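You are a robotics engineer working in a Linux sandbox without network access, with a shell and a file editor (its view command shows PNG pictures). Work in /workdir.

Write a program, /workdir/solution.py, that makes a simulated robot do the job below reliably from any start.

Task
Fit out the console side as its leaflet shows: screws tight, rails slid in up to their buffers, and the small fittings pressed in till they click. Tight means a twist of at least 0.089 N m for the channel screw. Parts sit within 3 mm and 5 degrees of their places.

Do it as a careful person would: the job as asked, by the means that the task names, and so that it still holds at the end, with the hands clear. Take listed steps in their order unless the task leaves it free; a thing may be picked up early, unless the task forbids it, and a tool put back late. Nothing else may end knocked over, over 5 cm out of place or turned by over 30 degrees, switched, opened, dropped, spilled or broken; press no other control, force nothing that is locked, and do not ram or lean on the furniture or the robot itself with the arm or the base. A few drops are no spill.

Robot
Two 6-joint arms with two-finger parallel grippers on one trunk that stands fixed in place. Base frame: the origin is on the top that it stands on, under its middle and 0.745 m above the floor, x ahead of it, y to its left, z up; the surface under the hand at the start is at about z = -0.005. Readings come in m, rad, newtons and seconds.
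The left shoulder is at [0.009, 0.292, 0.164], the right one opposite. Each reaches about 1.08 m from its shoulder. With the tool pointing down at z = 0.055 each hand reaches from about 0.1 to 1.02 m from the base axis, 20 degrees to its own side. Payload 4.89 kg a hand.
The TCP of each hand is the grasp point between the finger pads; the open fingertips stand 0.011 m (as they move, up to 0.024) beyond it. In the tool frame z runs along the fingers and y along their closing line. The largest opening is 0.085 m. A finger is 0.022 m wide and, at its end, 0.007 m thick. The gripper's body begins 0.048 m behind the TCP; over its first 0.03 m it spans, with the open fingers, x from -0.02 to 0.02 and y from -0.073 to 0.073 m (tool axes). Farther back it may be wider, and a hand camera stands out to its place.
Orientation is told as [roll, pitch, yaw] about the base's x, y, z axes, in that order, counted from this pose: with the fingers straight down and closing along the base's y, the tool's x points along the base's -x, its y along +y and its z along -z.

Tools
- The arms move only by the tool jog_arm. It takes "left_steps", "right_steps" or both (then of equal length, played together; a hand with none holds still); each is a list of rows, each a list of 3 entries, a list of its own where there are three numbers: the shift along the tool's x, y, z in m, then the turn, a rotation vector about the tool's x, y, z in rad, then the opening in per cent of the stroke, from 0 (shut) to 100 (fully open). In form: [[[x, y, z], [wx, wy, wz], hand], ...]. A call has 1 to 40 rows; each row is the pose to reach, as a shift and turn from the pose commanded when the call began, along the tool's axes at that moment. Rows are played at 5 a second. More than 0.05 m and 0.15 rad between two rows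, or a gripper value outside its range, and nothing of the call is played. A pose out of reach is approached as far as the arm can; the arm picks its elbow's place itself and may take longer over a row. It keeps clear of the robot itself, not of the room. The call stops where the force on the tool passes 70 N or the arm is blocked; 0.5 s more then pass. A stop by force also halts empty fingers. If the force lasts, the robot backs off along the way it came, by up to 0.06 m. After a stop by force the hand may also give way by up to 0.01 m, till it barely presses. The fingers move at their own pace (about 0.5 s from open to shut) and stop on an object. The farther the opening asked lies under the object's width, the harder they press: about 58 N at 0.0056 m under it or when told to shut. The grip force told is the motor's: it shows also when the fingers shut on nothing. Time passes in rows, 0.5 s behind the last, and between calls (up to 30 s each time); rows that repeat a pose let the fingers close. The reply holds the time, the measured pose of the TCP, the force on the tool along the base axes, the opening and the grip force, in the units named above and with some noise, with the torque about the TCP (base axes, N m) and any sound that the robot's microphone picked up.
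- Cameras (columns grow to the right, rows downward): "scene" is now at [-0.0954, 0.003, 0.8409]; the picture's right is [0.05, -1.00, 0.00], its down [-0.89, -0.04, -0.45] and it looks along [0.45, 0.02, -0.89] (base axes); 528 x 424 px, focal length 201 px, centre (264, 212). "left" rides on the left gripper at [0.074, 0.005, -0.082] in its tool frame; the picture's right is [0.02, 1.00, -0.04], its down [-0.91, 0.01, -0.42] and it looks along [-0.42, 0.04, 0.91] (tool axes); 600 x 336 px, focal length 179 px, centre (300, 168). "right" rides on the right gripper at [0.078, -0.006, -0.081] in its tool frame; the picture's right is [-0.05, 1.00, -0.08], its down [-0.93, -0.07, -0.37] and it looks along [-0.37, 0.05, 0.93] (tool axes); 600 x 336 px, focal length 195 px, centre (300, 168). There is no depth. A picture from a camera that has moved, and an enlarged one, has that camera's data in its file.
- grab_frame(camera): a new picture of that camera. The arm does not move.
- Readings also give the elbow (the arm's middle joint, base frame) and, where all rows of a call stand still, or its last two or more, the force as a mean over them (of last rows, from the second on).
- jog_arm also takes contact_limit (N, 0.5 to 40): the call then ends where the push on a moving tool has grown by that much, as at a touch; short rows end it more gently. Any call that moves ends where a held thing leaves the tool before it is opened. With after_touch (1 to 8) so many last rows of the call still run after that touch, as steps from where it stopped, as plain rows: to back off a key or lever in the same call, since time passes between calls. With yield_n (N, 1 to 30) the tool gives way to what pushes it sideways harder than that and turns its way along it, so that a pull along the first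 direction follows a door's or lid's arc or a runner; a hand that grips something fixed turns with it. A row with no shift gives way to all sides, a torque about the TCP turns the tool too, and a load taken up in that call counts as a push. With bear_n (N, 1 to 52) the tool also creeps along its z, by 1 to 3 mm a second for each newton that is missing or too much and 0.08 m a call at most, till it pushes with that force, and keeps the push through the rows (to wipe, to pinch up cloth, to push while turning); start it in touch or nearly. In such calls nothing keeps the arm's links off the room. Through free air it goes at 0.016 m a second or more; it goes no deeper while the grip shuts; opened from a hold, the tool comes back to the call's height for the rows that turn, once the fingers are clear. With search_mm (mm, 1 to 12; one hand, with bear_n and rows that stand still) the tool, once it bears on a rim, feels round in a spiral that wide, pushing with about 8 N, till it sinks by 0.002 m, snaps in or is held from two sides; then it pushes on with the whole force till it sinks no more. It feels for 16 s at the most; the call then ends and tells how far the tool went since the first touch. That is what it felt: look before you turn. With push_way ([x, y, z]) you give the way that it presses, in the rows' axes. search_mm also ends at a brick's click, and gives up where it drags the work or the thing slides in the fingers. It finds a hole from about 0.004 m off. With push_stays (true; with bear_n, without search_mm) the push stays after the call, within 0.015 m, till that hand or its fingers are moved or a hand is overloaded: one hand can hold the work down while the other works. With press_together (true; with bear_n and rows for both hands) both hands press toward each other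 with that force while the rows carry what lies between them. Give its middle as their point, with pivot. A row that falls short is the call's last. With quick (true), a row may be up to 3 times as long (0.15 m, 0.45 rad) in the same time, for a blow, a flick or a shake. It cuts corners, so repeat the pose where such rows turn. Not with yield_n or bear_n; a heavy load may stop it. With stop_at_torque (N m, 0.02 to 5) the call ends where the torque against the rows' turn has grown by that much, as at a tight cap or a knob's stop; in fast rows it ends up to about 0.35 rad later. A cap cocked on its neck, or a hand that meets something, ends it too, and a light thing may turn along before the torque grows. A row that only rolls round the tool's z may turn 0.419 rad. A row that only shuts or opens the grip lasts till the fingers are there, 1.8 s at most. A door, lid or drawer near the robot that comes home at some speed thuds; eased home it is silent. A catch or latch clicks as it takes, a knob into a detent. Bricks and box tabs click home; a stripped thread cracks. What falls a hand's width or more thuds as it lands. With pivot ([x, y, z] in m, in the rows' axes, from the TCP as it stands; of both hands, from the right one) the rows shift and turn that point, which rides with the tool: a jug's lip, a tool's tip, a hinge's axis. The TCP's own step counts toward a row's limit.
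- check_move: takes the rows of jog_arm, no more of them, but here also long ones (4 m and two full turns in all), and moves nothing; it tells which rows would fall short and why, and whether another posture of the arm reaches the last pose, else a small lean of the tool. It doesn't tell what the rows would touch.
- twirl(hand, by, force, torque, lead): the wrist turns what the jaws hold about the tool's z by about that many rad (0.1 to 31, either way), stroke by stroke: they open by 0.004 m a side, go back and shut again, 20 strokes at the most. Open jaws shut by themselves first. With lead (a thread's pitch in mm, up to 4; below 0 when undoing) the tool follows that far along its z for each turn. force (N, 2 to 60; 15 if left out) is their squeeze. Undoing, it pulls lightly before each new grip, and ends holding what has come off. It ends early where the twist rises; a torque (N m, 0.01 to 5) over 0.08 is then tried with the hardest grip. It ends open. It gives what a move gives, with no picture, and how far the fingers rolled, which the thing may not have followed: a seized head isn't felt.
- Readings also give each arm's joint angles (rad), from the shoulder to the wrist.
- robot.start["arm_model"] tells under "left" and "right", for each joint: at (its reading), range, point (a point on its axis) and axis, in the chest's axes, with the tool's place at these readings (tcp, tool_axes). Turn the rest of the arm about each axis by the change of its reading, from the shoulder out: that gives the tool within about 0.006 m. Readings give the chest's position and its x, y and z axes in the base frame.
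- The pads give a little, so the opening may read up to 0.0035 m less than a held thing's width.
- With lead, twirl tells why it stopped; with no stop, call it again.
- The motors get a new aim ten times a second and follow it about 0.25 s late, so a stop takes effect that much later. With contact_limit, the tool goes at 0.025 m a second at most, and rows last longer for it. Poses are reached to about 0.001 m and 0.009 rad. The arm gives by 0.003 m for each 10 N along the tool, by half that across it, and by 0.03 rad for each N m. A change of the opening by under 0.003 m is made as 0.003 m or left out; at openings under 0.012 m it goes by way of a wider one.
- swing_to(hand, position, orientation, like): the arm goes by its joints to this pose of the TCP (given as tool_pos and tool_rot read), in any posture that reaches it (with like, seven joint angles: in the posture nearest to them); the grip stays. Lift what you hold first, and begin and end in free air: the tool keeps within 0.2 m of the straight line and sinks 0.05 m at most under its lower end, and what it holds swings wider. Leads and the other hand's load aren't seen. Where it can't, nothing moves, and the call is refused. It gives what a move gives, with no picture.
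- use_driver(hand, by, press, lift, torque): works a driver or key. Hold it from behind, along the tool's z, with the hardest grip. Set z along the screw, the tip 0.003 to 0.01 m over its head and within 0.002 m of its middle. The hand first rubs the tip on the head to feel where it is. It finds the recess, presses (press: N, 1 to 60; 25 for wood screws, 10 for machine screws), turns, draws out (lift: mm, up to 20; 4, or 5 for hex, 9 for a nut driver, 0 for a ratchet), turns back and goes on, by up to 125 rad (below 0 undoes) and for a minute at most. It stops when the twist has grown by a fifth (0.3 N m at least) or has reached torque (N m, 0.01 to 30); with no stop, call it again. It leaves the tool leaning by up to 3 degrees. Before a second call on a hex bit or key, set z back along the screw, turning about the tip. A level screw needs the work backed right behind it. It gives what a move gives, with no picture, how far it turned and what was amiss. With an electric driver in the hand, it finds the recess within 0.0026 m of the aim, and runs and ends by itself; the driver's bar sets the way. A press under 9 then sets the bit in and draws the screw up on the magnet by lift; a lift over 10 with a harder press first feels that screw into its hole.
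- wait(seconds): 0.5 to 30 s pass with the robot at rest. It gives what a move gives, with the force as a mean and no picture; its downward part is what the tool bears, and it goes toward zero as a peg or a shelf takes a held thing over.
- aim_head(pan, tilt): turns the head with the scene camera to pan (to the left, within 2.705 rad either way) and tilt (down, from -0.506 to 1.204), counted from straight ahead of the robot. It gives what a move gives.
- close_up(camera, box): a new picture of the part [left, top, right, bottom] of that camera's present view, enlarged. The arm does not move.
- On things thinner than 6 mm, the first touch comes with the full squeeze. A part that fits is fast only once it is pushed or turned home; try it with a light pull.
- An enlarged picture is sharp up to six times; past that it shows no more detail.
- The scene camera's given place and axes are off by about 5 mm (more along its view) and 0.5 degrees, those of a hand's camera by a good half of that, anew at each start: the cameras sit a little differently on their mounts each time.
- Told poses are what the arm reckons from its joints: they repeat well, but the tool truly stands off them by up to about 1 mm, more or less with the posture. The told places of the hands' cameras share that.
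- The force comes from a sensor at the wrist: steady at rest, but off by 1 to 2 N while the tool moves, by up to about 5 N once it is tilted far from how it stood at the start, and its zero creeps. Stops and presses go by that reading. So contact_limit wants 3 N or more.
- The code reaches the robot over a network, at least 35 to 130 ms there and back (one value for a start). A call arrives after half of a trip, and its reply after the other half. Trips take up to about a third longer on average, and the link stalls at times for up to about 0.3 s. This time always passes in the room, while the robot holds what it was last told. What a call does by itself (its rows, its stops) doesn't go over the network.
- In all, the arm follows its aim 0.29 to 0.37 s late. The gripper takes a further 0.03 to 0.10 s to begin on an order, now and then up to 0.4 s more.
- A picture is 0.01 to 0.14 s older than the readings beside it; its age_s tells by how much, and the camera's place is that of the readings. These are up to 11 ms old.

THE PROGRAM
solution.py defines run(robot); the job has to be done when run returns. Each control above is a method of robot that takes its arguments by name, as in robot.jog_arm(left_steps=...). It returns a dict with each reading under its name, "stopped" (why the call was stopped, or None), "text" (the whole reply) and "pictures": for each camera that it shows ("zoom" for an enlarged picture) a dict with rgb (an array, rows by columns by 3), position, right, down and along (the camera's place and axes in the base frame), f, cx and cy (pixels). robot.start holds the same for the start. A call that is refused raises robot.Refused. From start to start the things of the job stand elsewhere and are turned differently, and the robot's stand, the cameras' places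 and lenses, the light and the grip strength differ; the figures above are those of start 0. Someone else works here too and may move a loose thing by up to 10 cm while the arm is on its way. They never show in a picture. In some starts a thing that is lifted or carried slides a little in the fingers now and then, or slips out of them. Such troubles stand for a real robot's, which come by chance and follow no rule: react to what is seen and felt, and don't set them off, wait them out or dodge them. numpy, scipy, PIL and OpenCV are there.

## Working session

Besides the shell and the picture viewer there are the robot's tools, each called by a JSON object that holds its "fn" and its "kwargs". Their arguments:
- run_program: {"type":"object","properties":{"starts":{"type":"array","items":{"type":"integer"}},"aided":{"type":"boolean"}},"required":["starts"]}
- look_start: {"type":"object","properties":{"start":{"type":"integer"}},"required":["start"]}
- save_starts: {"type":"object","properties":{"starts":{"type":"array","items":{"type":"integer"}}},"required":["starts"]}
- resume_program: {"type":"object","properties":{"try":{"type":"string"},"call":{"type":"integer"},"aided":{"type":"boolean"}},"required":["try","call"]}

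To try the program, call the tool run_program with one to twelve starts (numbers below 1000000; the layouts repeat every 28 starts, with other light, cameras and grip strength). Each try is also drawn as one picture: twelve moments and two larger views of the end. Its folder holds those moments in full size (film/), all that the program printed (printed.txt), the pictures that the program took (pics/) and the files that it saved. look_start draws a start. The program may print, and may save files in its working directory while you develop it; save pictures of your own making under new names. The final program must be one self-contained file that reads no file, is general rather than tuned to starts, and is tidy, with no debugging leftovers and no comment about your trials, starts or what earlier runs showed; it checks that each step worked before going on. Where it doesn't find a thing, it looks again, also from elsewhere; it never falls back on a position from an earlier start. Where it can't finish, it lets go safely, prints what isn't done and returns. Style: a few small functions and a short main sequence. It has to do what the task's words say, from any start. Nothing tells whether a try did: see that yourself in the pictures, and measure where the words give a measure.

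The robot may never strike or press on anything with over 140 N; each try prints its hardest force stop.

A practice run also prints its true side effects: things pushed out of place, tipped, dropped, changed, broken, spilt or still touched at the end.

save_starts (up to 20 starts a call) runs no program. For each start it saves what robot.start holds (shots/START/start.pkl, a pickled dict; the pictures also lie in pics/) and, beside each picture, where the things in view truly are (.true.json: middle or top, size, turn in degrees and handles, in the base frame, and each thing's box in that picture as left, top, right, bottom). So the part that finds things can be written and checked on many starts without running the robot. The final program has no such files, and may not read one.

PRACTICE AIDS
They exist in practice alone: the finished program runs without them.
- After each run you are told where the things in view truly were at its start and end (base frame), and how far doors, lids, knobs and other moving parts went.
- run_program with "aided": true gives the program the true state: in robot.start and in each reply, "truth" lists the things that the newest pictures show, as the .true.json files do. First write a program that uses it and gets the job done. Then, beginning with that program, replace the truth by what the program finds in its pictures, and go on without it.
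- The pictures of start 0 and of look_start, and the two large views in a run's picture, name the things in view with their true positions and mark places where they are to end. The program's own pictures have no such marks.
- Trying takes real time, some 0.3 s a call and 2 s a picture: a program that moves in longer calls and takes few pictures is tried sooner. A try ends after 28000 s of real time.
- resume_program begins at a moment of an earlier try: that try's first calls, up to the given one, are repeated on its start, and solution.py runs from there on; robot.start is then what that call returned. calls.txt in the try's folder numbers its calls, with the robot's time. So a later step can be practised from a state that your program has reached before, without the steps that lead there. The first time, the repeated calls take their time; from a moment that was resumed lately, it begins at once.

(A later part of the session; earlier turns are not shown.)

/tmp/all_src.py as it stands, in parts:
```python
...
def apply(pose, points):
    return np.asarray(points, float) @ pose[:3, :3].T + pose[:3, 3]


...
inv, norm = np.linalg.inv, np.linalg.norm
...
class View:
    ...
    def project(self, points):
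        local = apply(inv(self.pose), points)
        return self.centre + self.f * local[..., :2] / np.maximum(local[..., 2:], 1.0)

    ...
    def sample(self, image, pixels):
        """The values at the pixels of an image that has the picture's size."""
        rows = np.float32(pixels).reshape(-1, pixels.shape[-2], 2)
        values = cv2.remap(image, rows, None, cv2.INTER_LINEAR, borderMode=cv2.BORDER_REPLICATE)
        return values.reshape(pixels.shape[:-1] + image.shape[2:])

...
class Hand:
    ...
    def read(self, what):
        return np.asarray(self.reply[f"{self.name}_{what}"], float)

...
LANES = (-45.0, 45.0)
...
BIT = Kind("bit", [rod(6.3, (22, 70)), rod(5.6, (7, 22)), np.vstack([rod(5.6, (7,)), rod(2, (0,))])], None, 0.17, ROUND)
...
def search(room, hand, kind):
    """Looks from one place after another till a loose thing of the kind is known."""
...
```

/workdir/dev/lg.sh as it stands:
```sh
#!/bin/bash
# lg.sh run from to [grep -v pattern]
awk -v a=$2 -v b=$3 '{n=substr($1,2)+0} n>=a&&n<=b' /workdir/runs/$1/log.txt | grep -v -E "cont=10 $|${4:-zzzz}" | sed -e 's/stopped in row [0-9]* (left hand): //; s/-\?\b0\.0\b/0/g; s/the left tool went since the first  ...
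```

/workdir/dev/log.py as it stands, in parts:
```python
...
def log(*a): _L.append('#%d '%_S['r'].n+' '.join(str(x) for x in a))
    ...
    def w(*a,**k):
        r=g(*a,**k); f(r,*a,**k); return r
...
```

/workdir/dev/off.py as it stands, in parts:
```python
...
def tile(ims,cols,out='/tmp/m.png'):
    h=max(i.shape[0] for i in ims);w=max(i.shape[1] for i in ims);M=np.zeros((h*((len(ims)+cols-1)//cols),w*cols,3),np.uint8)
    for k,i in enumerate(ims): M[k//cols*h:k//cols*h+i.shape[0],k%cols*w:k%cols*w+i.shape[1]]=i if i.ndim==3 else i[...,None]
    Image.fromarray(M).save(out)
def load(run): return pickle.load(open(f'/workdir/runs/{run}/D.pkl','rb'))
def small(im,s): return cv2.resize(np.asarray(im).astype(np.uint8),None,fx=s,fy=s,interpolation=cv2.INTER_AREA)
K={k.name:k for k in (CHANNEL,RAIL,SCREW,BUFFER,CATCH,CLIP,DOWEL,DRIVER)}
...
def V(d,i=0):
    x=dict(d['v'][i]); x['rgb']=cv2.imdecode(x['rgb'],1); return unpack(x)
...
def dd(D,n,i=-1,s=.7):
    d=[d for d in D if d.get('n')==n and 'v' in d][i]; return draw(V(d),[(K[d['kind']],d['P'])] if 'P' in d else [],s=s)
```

View /tmp/m.png

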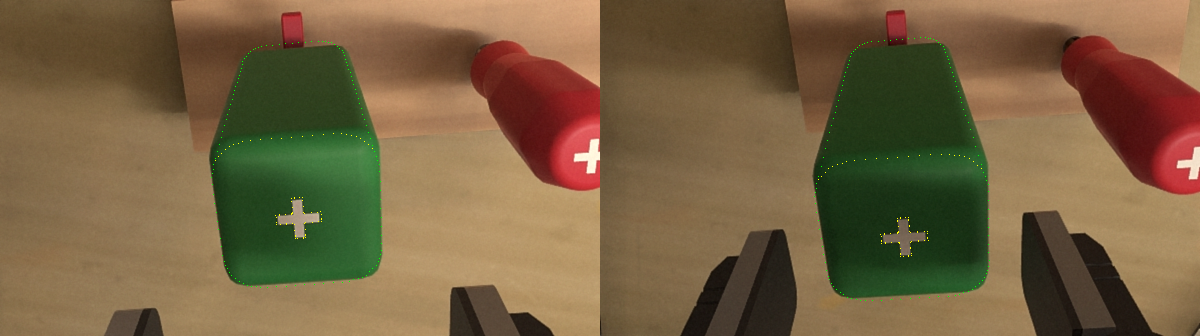

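```bash
cd /workdir
dev/lg.sh 046_start36 195 285 'spot|PLAN' | cut -c1-170
```

```text
#205 check_load screw 0.85 [0 -0.4 0.2 0 0 0] true[1.6 -0.4 -0.7]t4
#207 jog l [24.0 45.0 0.3] F [0 1 0] w9.2 cont=5 touch
#207 height 0.3
#208 jog l [24.6 44.1 -0.3] F [0 -0 1] w9.2 bear=10 sear=3 went: [-0.0009, -0.0014, 0] | it sank and bears again, or is held from two sides
#211 inspect screw 0.84 [0 -0.1 1.9 0 0 0] true[1.7 -0.7 -2.0]t0
#211 PART driver
#229 show_bit driver 1.04 [-6.9 0 0.2 0 1.4 0] true[4.5 -0.9 -1.1 -90.0]t1
#230 show_bit bit 1.43 [7.0 0 0 0 -2.1 0] 
#232 driver heard: click | turned: 0 | stopped: the twist has grown [0.12, 0.12, 0.07]
#232 height 4.1
#238 show_bit driver 1.37 [-2.6 0 0 0 1.0 0] true[3.6 0.4 -0.3 -90.1]t1
#239 show_bit bit 1.30 [1.6 0 0 0 -0.5 0] 
#241 driver heard: click | turned: 0 | stopped: the twist has grown [0.03, 0.09, 0.11]
#241 height 3.8
#247 show_bit driver 1.18 [2.6 0 0.1 0 0.1 0] true[-0.2 0.3 -0.8 -90.0]t0
#248 show_bit bit 1.28 [-1.7 0 0 0 0.5 0] 
#251 driver heard: click | turned: 0 | stopped: the twist has grown [0.12, 0.03, 0.07]
#251 height 4.1
#257 show_bit driver 1.30 [2.3 0 -0.2 0 -0.7 0] true[-0.8 -0.1 0.2 -90.0]t1
#258 show_bit bit 0.96 [-4.4 0 0 0 1.3 0] 
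#260 driver turned: 0 | stopped: it turns freely and follows no thread [-0.15, 0.04, 0]
#260 height 3.5
#266 show_bit driver 1.32 [5.5 0 -0.4 0 -1.6 0] true[-1.1 0.1 -0.2 -89.9]t2
#267 show_bit bit 1.22 [-5.2 0 0.1 0 1.5 0] 
#269 driver turned: 0 | stopped: the bit has found no recess [0, 0.04, -0.01]
#269 height 4.8
#275 show_bit driver 1.34 [6.1 0 -0.1 0 -1.9 0] true[-0.4 -0.2 0.2 -89.9]t1
#276 show_bit bit 1.14 [-5.9 0 0.1 0 1.7 0] 
#278 driver turned: 0 | stopped: it turns freely and follows no thread [0.1, -0.02, 0]
#278 height 2.5
#281 !! TROUBLE a screw does not get tight
#284 show_bit driver 1.29 [-2.6 0 0.4 0 0.5 0] true[1.4 0 -0.2 -90.0]t1
#285 show_bit bit 1.11 [-1.6 0 0 0 0.5 0] 
```

```bash
cd /workdir && cat >> dev/off.py <<'E'
def track(D,name,a=0,b=1e9,near=None,r=15):
    PN=[d for d in D if d['tag']=='cal'][1]['PN']; last=None
    for d in D:
        if a<=d.get('n',-1)<=b and d.get('T'):
            H=[(*apply(inv(PN),1000*np.array(t['centre'])).round(1).tolist(),t.get('yaw'),t.get('tilt')) for t in d['T'] if t['name']==name]
            H=[h for h in H if near is None or norm(np.subtract(h[:2],near))<r]
            if H and H!=last: print(d['n'],H)
            last=H or last
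E
cat > /tmp/a.py <<'E'
exec(open('dev/off.py').read())
D=load('046_start36')
track(D,'channel screw',200,290,(24,45)); track(D,'runner channel',100,290,(-21,45)); track(D,'console side',0,290)
tile([dd(D,n,s=.66) for n in (205,211,258,267,276,285)],3)
E
python3 /tmp/a.py | cut -c1-220; grep -h "inspect screw" runs/04[26]*/log.txt | sed 's/.*screw//' | awk '{printf "%s %s %s %s %s| ", $1,$4,$8,$9,$10} NR%4==0 {print ""}'
```

```text
205 [(24.7, 44.3, 23.9, -84.0, 4)]
211 [(25.7, 44.1, 7.9, -83.0, 0)]
267 [(25.7, 44.1, 7.9, -107.0, 0)]
276 [(25.7, 44.1, 7.9, -105.0, 0)]
120 [(-20.6, 44.0, 38.9, -84.0, 1)]
129 [(-20.6, 44.0, 3.9, -84.0, 0)]
171 [(-19.6, 43.9, 3.9, -84.0, 0)]
191 [(-20.6, 44.0, 3.9, -84.0, 0)]
211 [(-19.6, 43.9, 3.9, -84.0, 0)]
69 [(0.9, -0.5, -9.1, -84.0, 0)]
129 [(0.7, -1.5, -9.1, -84.0, 0)]
171 [(1.7, -1.6, -9.1, -84.0, 0)]
191 [(0.7, -1.5, -9.1, -84.0, 0)]
211 [(1.7, -1.6, -9.1, -84.0, 0)]
0.73 -1.6 true[-1.0 0.1 0.9]t0| 0.73 -2.0 true[-0.9 0.0 1.3]t0| 0.75 0.3 true[0.3 -0.3 -1.0]t0| 0.81 0.4 true[0.3 0.0 -1.1]t0| 
0.48 -2.0 true[-1.5 -0.7 1.2]t0| 0.57 -1.5 true[-1.5 -1.0 0.7]t0| 0.64 -2.0 true[-1.0 0.4 1.2]t0| 0.56 -2.1 true[-1.4 -0.3 1.3]t0| 
0.59 -2.2 true[-0.9 0.0 1.4]t0| 0.56 -1.4 true[0.2 0.5 0.6]t0| 0.63 -0.7 true[0.2 0.4 -0.1]t0| 0.62 -1.3 true[-0.5 0.5 0.4]t0| 
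0.67 -0.7 true[-0.5 0.3 -0.1]t0| 0.53 -1.7 true[-0.5 -0.1 1.3]t0| 0.58 -1.6 true[-0.5 -0.1 1.2]t0| 0.51 -1.7 true[-0.9 -0.1 1.2]t0| 
0.85 -1.2 true[-0.0 -0.3 0.9]t0| 0.77 -1.5 true[-0.8 0.5 1.3]t0| 0.84 -1.0 true[-0.4 0.2 0.7]t0| 0.79 -1.3 true[-0.3 0.1 1.0]t0| 
0.66 -2.3 true[-0.4 -0.5 2.1]t0| 0.70 0.0 true[0.9 -0.5 -0.2]t0| 0.77 -1.7 true[-0.2 0.7 1.5]t0| 0.76 -1.1 true[-0.1 -0.3 0.9]t0| 
0.59 -2.1 true[-1.1 -0.1 1.7]t0| 0.59 -2.0 true[-0.6 -0.3 1.7]t0| 0.60 -1.8 true[-1.1 -0.4 1.5]t0| 0.85 -1.4 true[-0.4 0.3 1.1]t0| 
0.45 -1.5 true[-0.1 0.1 1.1]t0| 0.52 -1.2 true[-0.1 -0.0 0.8]t0| 0.58 -0.9 true[-0.5 0.3 0.6]t0| 0.53 -0.7 true[-0.4 -0.5 0.3]t0| 
0.64 -0.5 true[-0.6 0.8 0.2]t0| 0.87 -1.7 true[0.1 0.1 1.8]t0| 0.86 -1.5 true[-0.2 -0.5 1.6]t0| 0.64 -2.9 true[0.1 -0.5 3.1]t0| 
0.96 -1.8 true[0.0 -0.2 1.9]t0| 0.82 -0.8 true[-0.8 -0.7 -0.1]t0| 0.85 -0.4 true[0.3 -0.8 -0.5]t0| 0.75 -1.5 true[-0.5 -1.1 0.6]t0| 
0.93 -2.0 true[-1.2 -0.4 1.1]t0| 0.66 -2.3 true[-0.5 -0.1 1.4]t0| 0.70 -1.9 true[-0.8 -0.1 1.0]t0| 0.65 -1.9 true[-0.7 0.3 1.1]t0| 
0.84 -1.4 true[-1.1 -0.7 0.5]t0| 0.74 -0.6 true[-0.2 -0.9 0.4]t0| 0.68 -1.8 true[-1.2 -0.9 1.6]t0| 0.71 -0.3 true[0.4 -0.9 0.1]t0| 
0.79 -0.5 true[-0.6 -0.2 0.3]t0| 0.61 -2.6 true[-1.0 -0.2 1.8]t0| 0.71 -1.7 true[-0.9 -0.4 1.0]t0| 0.70 -0.2 true[0.5 -0.9 -0.6]t0| 
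0.77 -0.7 true[0.5 -1.2 -0.1]t0| 0.63 -1.3 true[-0.5 -0.1 1.1]t0| 0.54 -0.6 true[-0.3 -0.4 0.4]t0| 0.54 -0.9 true[-0.2 0.3 0.7]t0| 
0.42 -0.9 true[-0.0 -0.3 0.8]t0| 0.47 -1.1 true[-0.0 -0.4 0.9]t0| 0.65 -1.0 true[0.1 -0.4 0.8]t0| 0.55 -0.4 true[0.5 -0.9 0.3]t0| 
0.84 1.0 true[1.2 -1.2 -1.0]t0| 0.73 -0.6 true[1.0 -1.0 0.5]t0| 0.84 1.9 true[1.7 -0.7 -2.0]t0| 0.51 -1.2 true[-0.6 0.0 0.8]t0| 
0.56 -1.9 true[-0.6 0.2 1.5]t0| 0.42 -2.4 true[-0.2 -0.0 2.0]t0| 0.59 -1.6 true[-0.2 -0.1 1.2]t0| 0.67 -1.3 true[-0.2 0.9 0.9]t0| 
0.51 -1.8 true[-1.0 -0.5 1.9]t0| 0.65 -0.2 true[0.1 0.3 0.3]t0| 0.71 0.4 true[0.5 0.0 -0.3]t0| 
```

View /tmp/m.png

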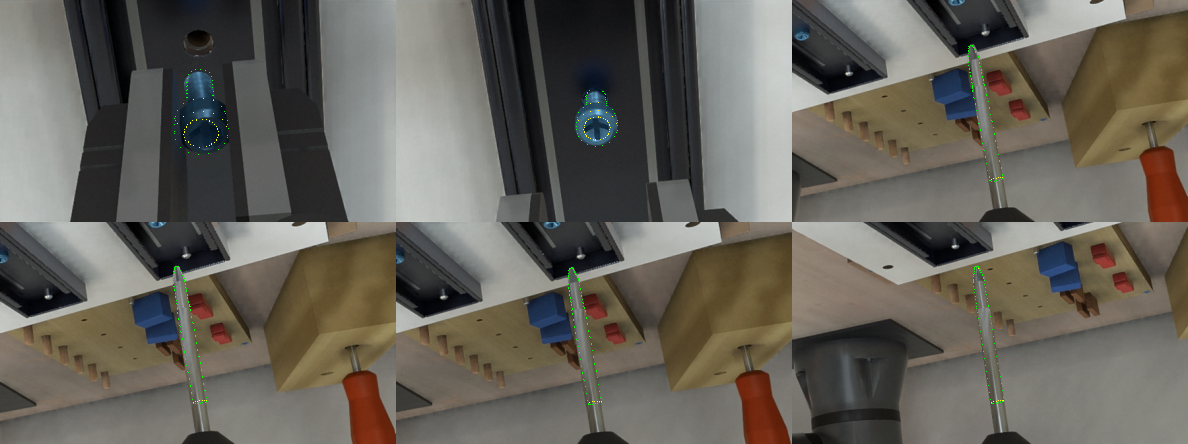

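```bash
cd /workdir
dev/lg.sh 046_start16 495 545 | cut -c1-150; echo; dev/lg.sh 046_start16 598 630 | cut -c1-190
```

```text
#497 find dowel 0.82[295 -114] 0.78[255 -114] 0.76[215 -114] 0.68[335 -114] 0.51[375 -114] 0.45[415 -114] 0.34[354 16] 0.30[421 38]
#497 find dowel 0.80[295 -114] 0.78[255 -114] 0.76[215 -114] 0.69[335 -114] 0.52[375 -114] 0.51[348 17] 0.47[415 -114]
#499 PLAN dowel at [215 -114 -38 0 0 -0] hold [0 0 42 0 0 0] seat [-110 107 0]
#502 spot dowel 1.01 [-0.1 -0.4 0 0 0 0] true[0.2 0.1 0.2]t0
#504 spot dowel 0.79 [0.6 -0.2 0 0 0 0] true[-0.4 0.3 0.2]t0
#511 jog l [-89.6 93.8 32.8] F [0 0 0] w0.0 the held thing left the tool
#511 !! STOP the held thing left the tool
#511 !! TROUBLE the left arm was the held thing left the tool
#515 PLAN dowel at [255 -114 -38 0 0 -0] hold [0 0 42 0 0 0] seat [-110 107 0]
#518 spot dowel 0.92 [0.3 -0.6 0 0 0 0] true[0.1 -0.5 0.2]t0
#520 spot dowel 0.88 [0.4 -0.1 0 0 0 0] true[-0.3 -0.4 0.2]t0
#528 check_load dowel 1.31 [0 -0.2 -0.3 0 0 0] true[-0.1 0.2 0.5]t0
#530 jog l [-109.6 107.1 -1.5] F [-0 0 1] w8.1 cont=5 touch
#530 height 10.5
#531 jog l [-110.1 106.1 -7.6] F [0 0 0] w8.1 bear=10 sear=3 went: [-0.0016, 0.0006, -0.0054] | it sank and bears again, or is held from two sides
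#532 jog l [-110.1 106.2 -7.6] F [0 1 10] w8.1 bear=10 
#533 jog l [-110.1 106.4 -8.9] F [0 -0 20] w8.1 bear=20 
#540 jog l [-110.5 107.2 45.3] F [0 -0 1] w0.0 cont=6 touch
#541 jog l [-110.4 107.1 45.0] F [-0 1 12] w0.0 bear=10 
#542 jog l [-110.3 107.2 43.8] F [1 -0 18] w0.0 bear=20 
#543 jog l [-110.4 107.6 40.9] F [1 0 31] w0.0 bear=30 heard: snap
#545 PART dowel

#604 jog l [109.9 107.0 47.1] F [0 0 2] w0.0 cont=6 touch
#605 jog l [110.0 107.0 46.9] F [1 -1 9] w0.0 bear=10 
#606 jog l [110.1 107.2 46.6] F [-1 1 21] w0.0 bear=20 
#607 jog l [109.9 107.0 45.4] F [1 0 30] w0.0 bear=30 
#608 jog l [109.7 106.5 40.8] F [-1 -0 40] w0.0 bear=40 heard: snap
#610 PART dowel
#612 PLAN dowel at [348 17 -38 0 0 -0] hold [-4 0 43 0 -10 0] seat [-110 -107 0]
#615 spot dowel 0.61 [9.9 4.1 0 0 0 0] true[-394.9 24.0 41.2]t90
#615 !! not taken dowel w18.1 True
#617 PLAN dowel at [358 21 -38 0 0 -0] hold [-4 0 43 0 -10 0] seat [-110 -107 0]
#620 spot dowel 0.63 [1.3 0 0 0 0 0] true[-396.2 24.0 41.2]t90
#622 spot dowel 0.66 [-3.0 0.1 0 0 0 0] true[-393.2 23.8 41.2]t90
#622 !! not taken dowel w18.1 True
#624 PLAN dowel at [356 21 -38 0 0 -0] hold [-4 0 43 0 -10 0] seat [-110 -107 0]
#627 spot dowel 0.58 [3.1 0 0 0 0 0] true[-396.3 23.9 41.2]t90
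#629 spot dowel 0.67 [-3.4 0 0 0 0 0] true[-392.8 23.9 41.2]t90
#629 !! not taken dowel w18.1 True
```

```bash
cd /workdir && dev/lg.sh 046_start15 660 712 | cut -c1-170; echo; dev/lg.sh 046_start32 512 524 | cut -c1-150; echo;  dev/lg.sh 046_start39 128 165 | cut -c1-170
```

```text
#660 jog l [1.2 -106.9 40.9] F [2 -2 40] w0.0 bear=40 heard: snap
#662 PART dowel
#664 PLAN dowel at [414 -115 -38 0 0 -0] hold [-8 0 43 0 -20 0] seat [110 -107 -0]
#667 spot dowel 0.79 [0.8 -0.7 0 0 0 0] true[-1.0 -0.6 0.1]t0
#669 spot dowel 1.07 [-0.1 -0.2 0 0 0 0] true[-0.8 -0.4 0.1]t0
#677 check_load dowel 1.52 [0 -0.3 0.7 0 0 0] true[-0.7 0 -1.0]t1
#679 jog l [110.3 -107.1 -1.7] F [-1 0 2] w8.1 cont=5 touch
#679 height 10.3
#680 jog l [104.4 -109.1 -5.9] F [9 11 11] w8.1 bear=10 sear=3 went: [-0.0042, 0.0046, -0.0038]
#680 height 6.1
#681 jog l [104.6 -109.2 -6.0] F [6 6 10] w8.1 bear=10 
#682 jog l [104.6 -109.1 -6.1] F [2 6 20] w8.1 bear=20 
#689 jog l [110.1 -107.8 49.8] F [-1 1 2] w0.0 cont=6 touch
#690 jog l [109.8 -107.8 49.4] F [-2 2 10] w0.0 bear=10 
#691 jog l [109.8 -107.5 49.0] F [-2 2 22] w0.0 bear=20 
#692 jog l [109.3 -108.1 48.6] F [-1 1 30] w0.0 bear=30 
#693 jog l [109.2 -108.2 48.3] F [-3 4 41] w0.0 bear=40 
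#694 jog l [109.1 -108.3 48.2] F [-2 4 53] w0.0 bear=52 
#695 jog l [109.2 -108.3 48.2] F [-4 4 52] w0.0 bear=50 
#696 jog l [109.5 -108.5 48.2] F [-3 4 52] w0.0 bear=50 
#700 inspect dowel 0.79 [0 -0.5 -15.1 0 0 0] true[-2.3 -2.3 23.2]t16
#700 !! TROUBLE the dowel does not click in
#704 PLAN dowel at [110 -108 -27 0 0 -30] hold [17 0 41 0 30 0] seat [110 -107 -30]
#707 spot dowel 1.20 [1.2 0.3 0 0 0 0] true[-2.0 -3.4 23.2]t16
#709 spot dowel 1.10 [-0.2 -0.1 0 0 0 0] true[-1.9 -3.3 23.2]t16

#513 PLAN clip at [395 -24 -26 0 0 -1] hold [0 0 30 0 0 0] seat [131 -45 90]
#516 spot clip 0.56 [-0.6 -0.9 0 0 0 1.0] true[0.6 0.2 -0.2 -0.3]t0
#518 spot clip 0.32 [7.0 -6.4 0 0 0 -1.2] true[-6.6 6.5 -0.2 0.9]t0
#518 !! not taken clip w26.1 False

#130 PLAN channel at [-322 -123 -33 0 0 -6] hold [96 0 25 0 30 0] seat [-21 45 -0]
#133 spot channel 1.23 [-0.3 -0.3 0 0 0 -0.1] true[-0.3 0.4 0 -0.2]t0
#133 spot channel 0.67 [0.5 0.4 0 0 0 -0.1] true[0.1 -0.4 0 179.8]t0
#133 spot channel 1.23 [0.1 0 0 0 0 0] true[-0.3 0.4 0 -0.2]t0
#135 spot channel 1.13 [-0.6 -0.2 0 0 0 0.1] true[0.3 0.6 0 -0.4]t0
#135 spot channel 0.53 [0.5 0.3 0 0 0 0] true[-0.1 -0.7 0 179.7]t0
#135 spot channel 1.14 [0 0.1 0 0 0 0] true[0.3 0.5 0 -0.3]t0
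#142 jog l [-298.4 -111.0 50.4] F [1 -0 0] w0.0 the held thing left the tool
#142 !! STOP the held thing left the tool
#142 !! TROUBLE the left arm was the held thing left the tool
#150 find channel 1.50[-319 -121] 0.60[-312 146] 0.56[-333 51] 0.43[-245 138] 0.42[-235 -134] 0.37[-276 154] 0.35[-314 -153] 0.31[-414 -76] 0.30[-204 -174]
#150 find channel 0.71[-312 141] 0.65[-331 46] 0.49[-153 322] 0.48[-149 310] 0.45[-255 238] 0.34[-130 187]
#150 !! no plan channel
#150 !! TROUBLE the channel cannot be gripped
#158 find channel 1.51[-319 -121] 0.62[-247 179] 0.61[-332 52] 0.59[-311 146] 0.46[-245 138] 0.42[-235 -134] 0.32[-203 -177] 0.32[-309 -168]
#158 find channel 0.69[-313 141] 0.66[-332 46] 0.53[-153 308] 0.44[-268 222] 0.43[-159 328] 0.35[-137 167]
#158 !! no plan channel
#158 !! TROUBLE the channel cannot be gripped
```

```bash
cd /workdir
cat > /tmp/a.py <<'E'
exec(open('dev/off.py').read())
ims=[]
for run in sorted(glob.glob('runs/04[126]_*')):
    D=load(run[5:]); out=[]
    for k in ('clip','dowel','screw','catch','buffer'):
        S=[d for d in D if d['tag']=='spot' and d['kind']==k][:4]
        if not S: continue
        T=[]
        for d in S:
            v=V(d); kd=K[k]; pts=apply(d['guess'],kd.middle+.6*(kd.corners-kd.middle)); c=v.sample(cv2.GaussianBlur(v.rgb,(0,0),2),v.project(pts)); T.append(np.r_[np.median(100*(c+1)/(c+1).sum(1,keepdims=True),0),np.median(c.mean(1))])
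        out.append('%s %s %.2f'%(k[:3],np.mean(T,0).round().astype(int),min(d['q'] for d in S if d['q']>.3 )))
    print(run[5:],*out,sep=' | ')
D=load('046_start32'); tile([dd(D,n,s=.66) for n in (516,518)]+[small(V([d for d in D if d['tag']=='find' and d['n']>518][0]).rgb.clip(0,255),.66)],3)
E
python3 /tmp/a.py | sed 's/  */ /g'
```

```text
041_start9 | cli [51 29 20 47] 0.79 | dow [43 34 22 91] 1.30 | scr [21 32 47 80] 1.40 | cat [68 22 10 53] 0.68 | buf [20 28 51 69] 1.28
042_start1 | cli [47 31 22 48] 1.23 | dow [43 32 25 91] 0.96 | scr [21 32 47 79] 1.50 | cat [66 21 12 61] 0.81 | buf [17 32 51 75] 1.37
042_start10 | cli [47 30 23 54] 1.01 | dow [45 33 22 79] 1.04 | scr [22 33 45 85] 1.50 | cat [68 22 10 57] 0.68 | buf [17 31 52 62] 1.31
042_start11 | scr [21 34 45 83] 1.45 | cat [58 24 18 68] 0.61 | buf [17 30 53 84] 1.35
042_start13 | scr [19 34 46 69] 1.50
042_start14 | scr [25 32 42 80] 1.32
042_start4 | scr [20 35 45 68] 1.41 | cat [58 19 24 60] 0.61 | buf [17 32 52 62] 1.34
042_start7 | cli [47 33 20 48] 0.88 | dow [41 33 26 74] 0.70 | scr [20 33 47 69] 1.51 | cat [64 24 12 53] 0.61 | buf [17 27 56 68] 1.36
042_start8 | scr [20 33 47 66] 1.36
046_start12 | cli [47 32 21 52] 1.17 | dow [43 34 23 91] 1.23 | scr [24 33 44 77] 1.47 | cat [65 21 14 62] 0.80 | buf [20 28 52 75] 1.39
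046_start15 | cli [47 30 23 46] 1.23 | dow [42 33 25 86] 0.81 | scr [24 33 43 72] 1.50 | cat [65 24 11 48] 0.77 | buf [21 27 52 71] 1.43
046_start16 | cli [45 33 21 45] 0.91 | dow [41 34 25 73] 0.79 | scr [22 34 44 67] 1.43 | cat [57 25 18 47] 0.72 | buf [17 33 50 67] 1.40
046_start17 | cli [46 32 21 54] 0.75 | dow [43 33 24 94] 1.09 | scr [22 37 41 75] 1.42 | cat [60 24 16 60] 0.70 | buf [20 32 48 72] 1.34
046_start18 | cli [49 32 19 44] 0.78 | dow [44 32 24 79] 0.95 | scr [21 33 45 71] 1.51 | cat [58 20 22 52] 0.73 | buf [20 30 49 68] 1.39
046_start32 | cli [50 30 20 56] 0.32 | scr [21 33 46 74] 1.39 | cat [61 22 17 57] 0.67 | buf [20 29 51 69] 1.35
046_start36 | scr [22 35 43 78] 1.48
046_start39
046_start41 | cli [44 34 22 53] 0.73 | dow [42 35 23 87] 0.98 | scr [21 33 46 72] 1.45 | cat [64 26 11 65] 0.79 | buf [18 29 53 72] 1.45
046_start42 | scr [17 35 48 71] 1.49
```

View /tmp/m.png

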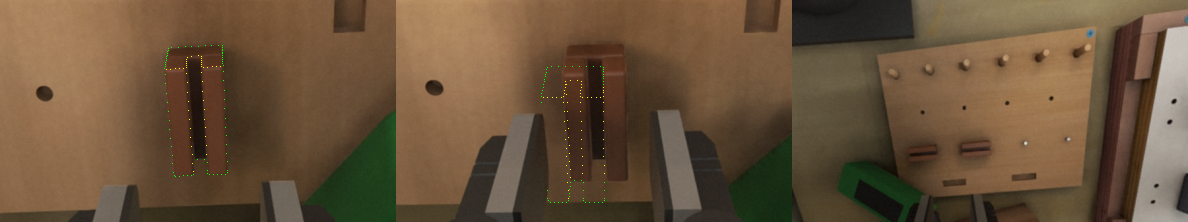

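```bash
cd /workdir && cat > /tmp/a.py <<'E'
exec(open('dev/off.py').read())
for run in sorted(glob.glob('runs/04[126]_*')):
    D=load(run[5:]); PN=[d for d in D if d['tag']=='cal'][1]['PN']; out=[]
    for lane in LANES:
        H=[(d['n'],d['kind'][:3],*apply(inv(PN),1000*np.array(t['centre'])).round(0)) for d in D for t in d.get('T',[]) if t['name']=='runner rail']
        H=[h for h in H if abs(h[3]-lane)<5 and -60<h[2]<0]
        G=[]
        for h in H:
            if not G or abs(h[2]-G[-1][2])>1: G.append(h)
        out.append(' '.join('%d%s:%d'%h[:3] for h in G))
    if out[0]: print(run[5:],*out,sep=' | ')
E
python3 /tmp/a.py; dev/lg.sh 046_start32 455 486 'spot|PLAN' | cut -c1-150
```

```text
041_start9 | 370rai:-30 | 397rai:-29
042_start1 | 385rai:-30 | 412rai:-30
042_start10 | 377rai:-30 438cat:-35 | 410rai:-30 660dow:-32
042_start11 | 383rai:-29 | 413rai:-29
042_start4 | 395rai:-29 451cat:-32 | 422rai:-29 483cat:-32
042_start7 | 359rai:-30 421cat:-33 | 389rai:-29 453cli:-31
046_start12 | 358rai:-29 426cat:-32 | 387rai:-29 449cli:-32
046_start15 | 346rai:-30 412cat:-34 | 373rai:-30
046_start16 | 354rai:-30 413cat:-33 | 381rai:-29
046_start17 | 381rai:-29 440cat:-35 | 411rai:-30
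046_start18 | 403rai:-30 497cli:-32 | 436rai:-29 497cli:-34
046_start32 | 403rai:-29 | 445rai:-29 516cli:-37
046_start41 | 405rai:-30 547dow:-32 | 432rai:-30
#463 check_load catch 0.83 [0 -0.1 0.3 0 0 0] true[0 0.2 -0.3 -0.2]t1
#465 jog l [-79.6 -45.6 15.9] F [0 -0 1] w11.9 cont=5 touch
#465 height 1.4
#466 jog l [-81.3 -46.4 16.3] F [1 -0 3] w11.9 bear=10 sear=3 went: [-0.0023, 0.0019, 0.0004] | it sank and bears again, or is held from two sides
#467 jog l [-81.4 -46.6 15.9] F [2 -1 9] w11.9 bear=10 
#468 jog l [-81.1 -46.1 15.2] F [-0 1 20] w11.9 bear=20 
#475 jog l [-75.7 -45.1 48.7] F [0 -0 1] w0.0 cont=6 touch
#476 jog l [-76.2 -45.0 48.5] F [1 -1 9] w0.0 bear=10 
#477 jog l [-75.7 -44.8 48.2] F [-1 0 20] w0.0 bear=20 
#478 jog l [-76.0 -45.0 47.2] F [-1 3 31] w0.0 bear=30 heard: snap
#480 PART catch
```

```bash
cd /workdir && cat > /tmp/a.py <<'E'
import glob,re,sys
kind=sys.argv[1]
for run in sorted(glob.glob('runs/04[26]_*')):
    on=False; out=[]
    for l in open(run+'/log.txt'):
        if 'PART' in l:
            on=kind in l
            if out: print(run[9:].replace('start',''),*out); out=[]
        m=re.search(r'jog l \[(\S+) (\S+) (\S+)\].* w(\S+) (.*)',l)
        if on and m:
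            x,y,z=map(float,m.groups()[:3]); r=m.group(5)
            if 'cont=5' in r: out.append('T(%.1f %.1f %.1f)'%(x,y,z)); x0,y0,z0=x,y,z
            elif 'sear' in r: out.append('S(%.1f %.1f %.1f)%s'%(x-x0,y-y0,z-z0,'+' if 'sank' in r else '?'))
            elif 'bear=20' in r and m.group(4)!='0.0': out.append('P(%.1f %.1f %.1f)'%(x-x0,y-y0,z-z0))
            if 'snap' in r: out.append('click'+r[4:7])
E
python3 /tmp/a.py catch
```

```text
1 T(-79.2 -44.4 15.5) P(-0.1 -1.4 -1.3) click=20
1 T(-79.4 45.4 15.8) P(0.1 -1.6 -0.8) click=30
10 T(-79.1 -44.6 16.1) P(-5.6 0.3 -1.6) click=20
10 T(-78.9 45.2 16.2) click=10
11 T(-79.7 -45.3 18.4) P(1.2 -0.7 -3.0) click=30
4 T(-80.1 -44.2 18.5) P(-0.9 -2.4 -3.7) click=20
7 T(-79.1 -45.5 16.0) P(-3.6 -0.4 -1.3) click=20
7 T(-79.5 45.2 17.6) P(-0.2 -1.1 -2.3) click=30
12 T(-81.1 -45.0 18.1) P(0.5 -1.5 -2.9) click=30
12 T(-80.0 44.8 15.8) P(-2.3 -1.4 -1.7) click=20
15 T(-79.2 -44.8 15.6) P(-4.0 -1.5 -0.1) click=30
15 T(-79.9 45.2 17.5) P(0.3 -1.9 -3.2) click=20
16 T(-79.0 -43.7 17.8) click=10
16 T(-79.5 44.7 15.9) clicke t
17 T(-79.0 -45.6 17.6) P(-6.0 -0.7 -2.9) click=20
17 T(-79.8 45.4 15.8) P(-0.2 -1.8 -1.8) click=20
18 T(-79.8 -44.2 16.1) P(-1.6 -1.9 -0.3) click=30
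18 T(-79.2 45.9 17.8) P(-5.9 0.6 -3.3) click=20
32 T(-79.6 -45.6 15.9) P(-1.5 -0.5 -0.7) click=30
32 T(-78.9 45.2 18.0) P(-7.4 1.0 -3.4) click=20
41 T(-80.3 -45.4 15.3) P(1.0 -1.0 -0.3) click=30
41 T(-79.6 44.4 15.2) P(-0.2 -0.8 -1.3) click=20
```

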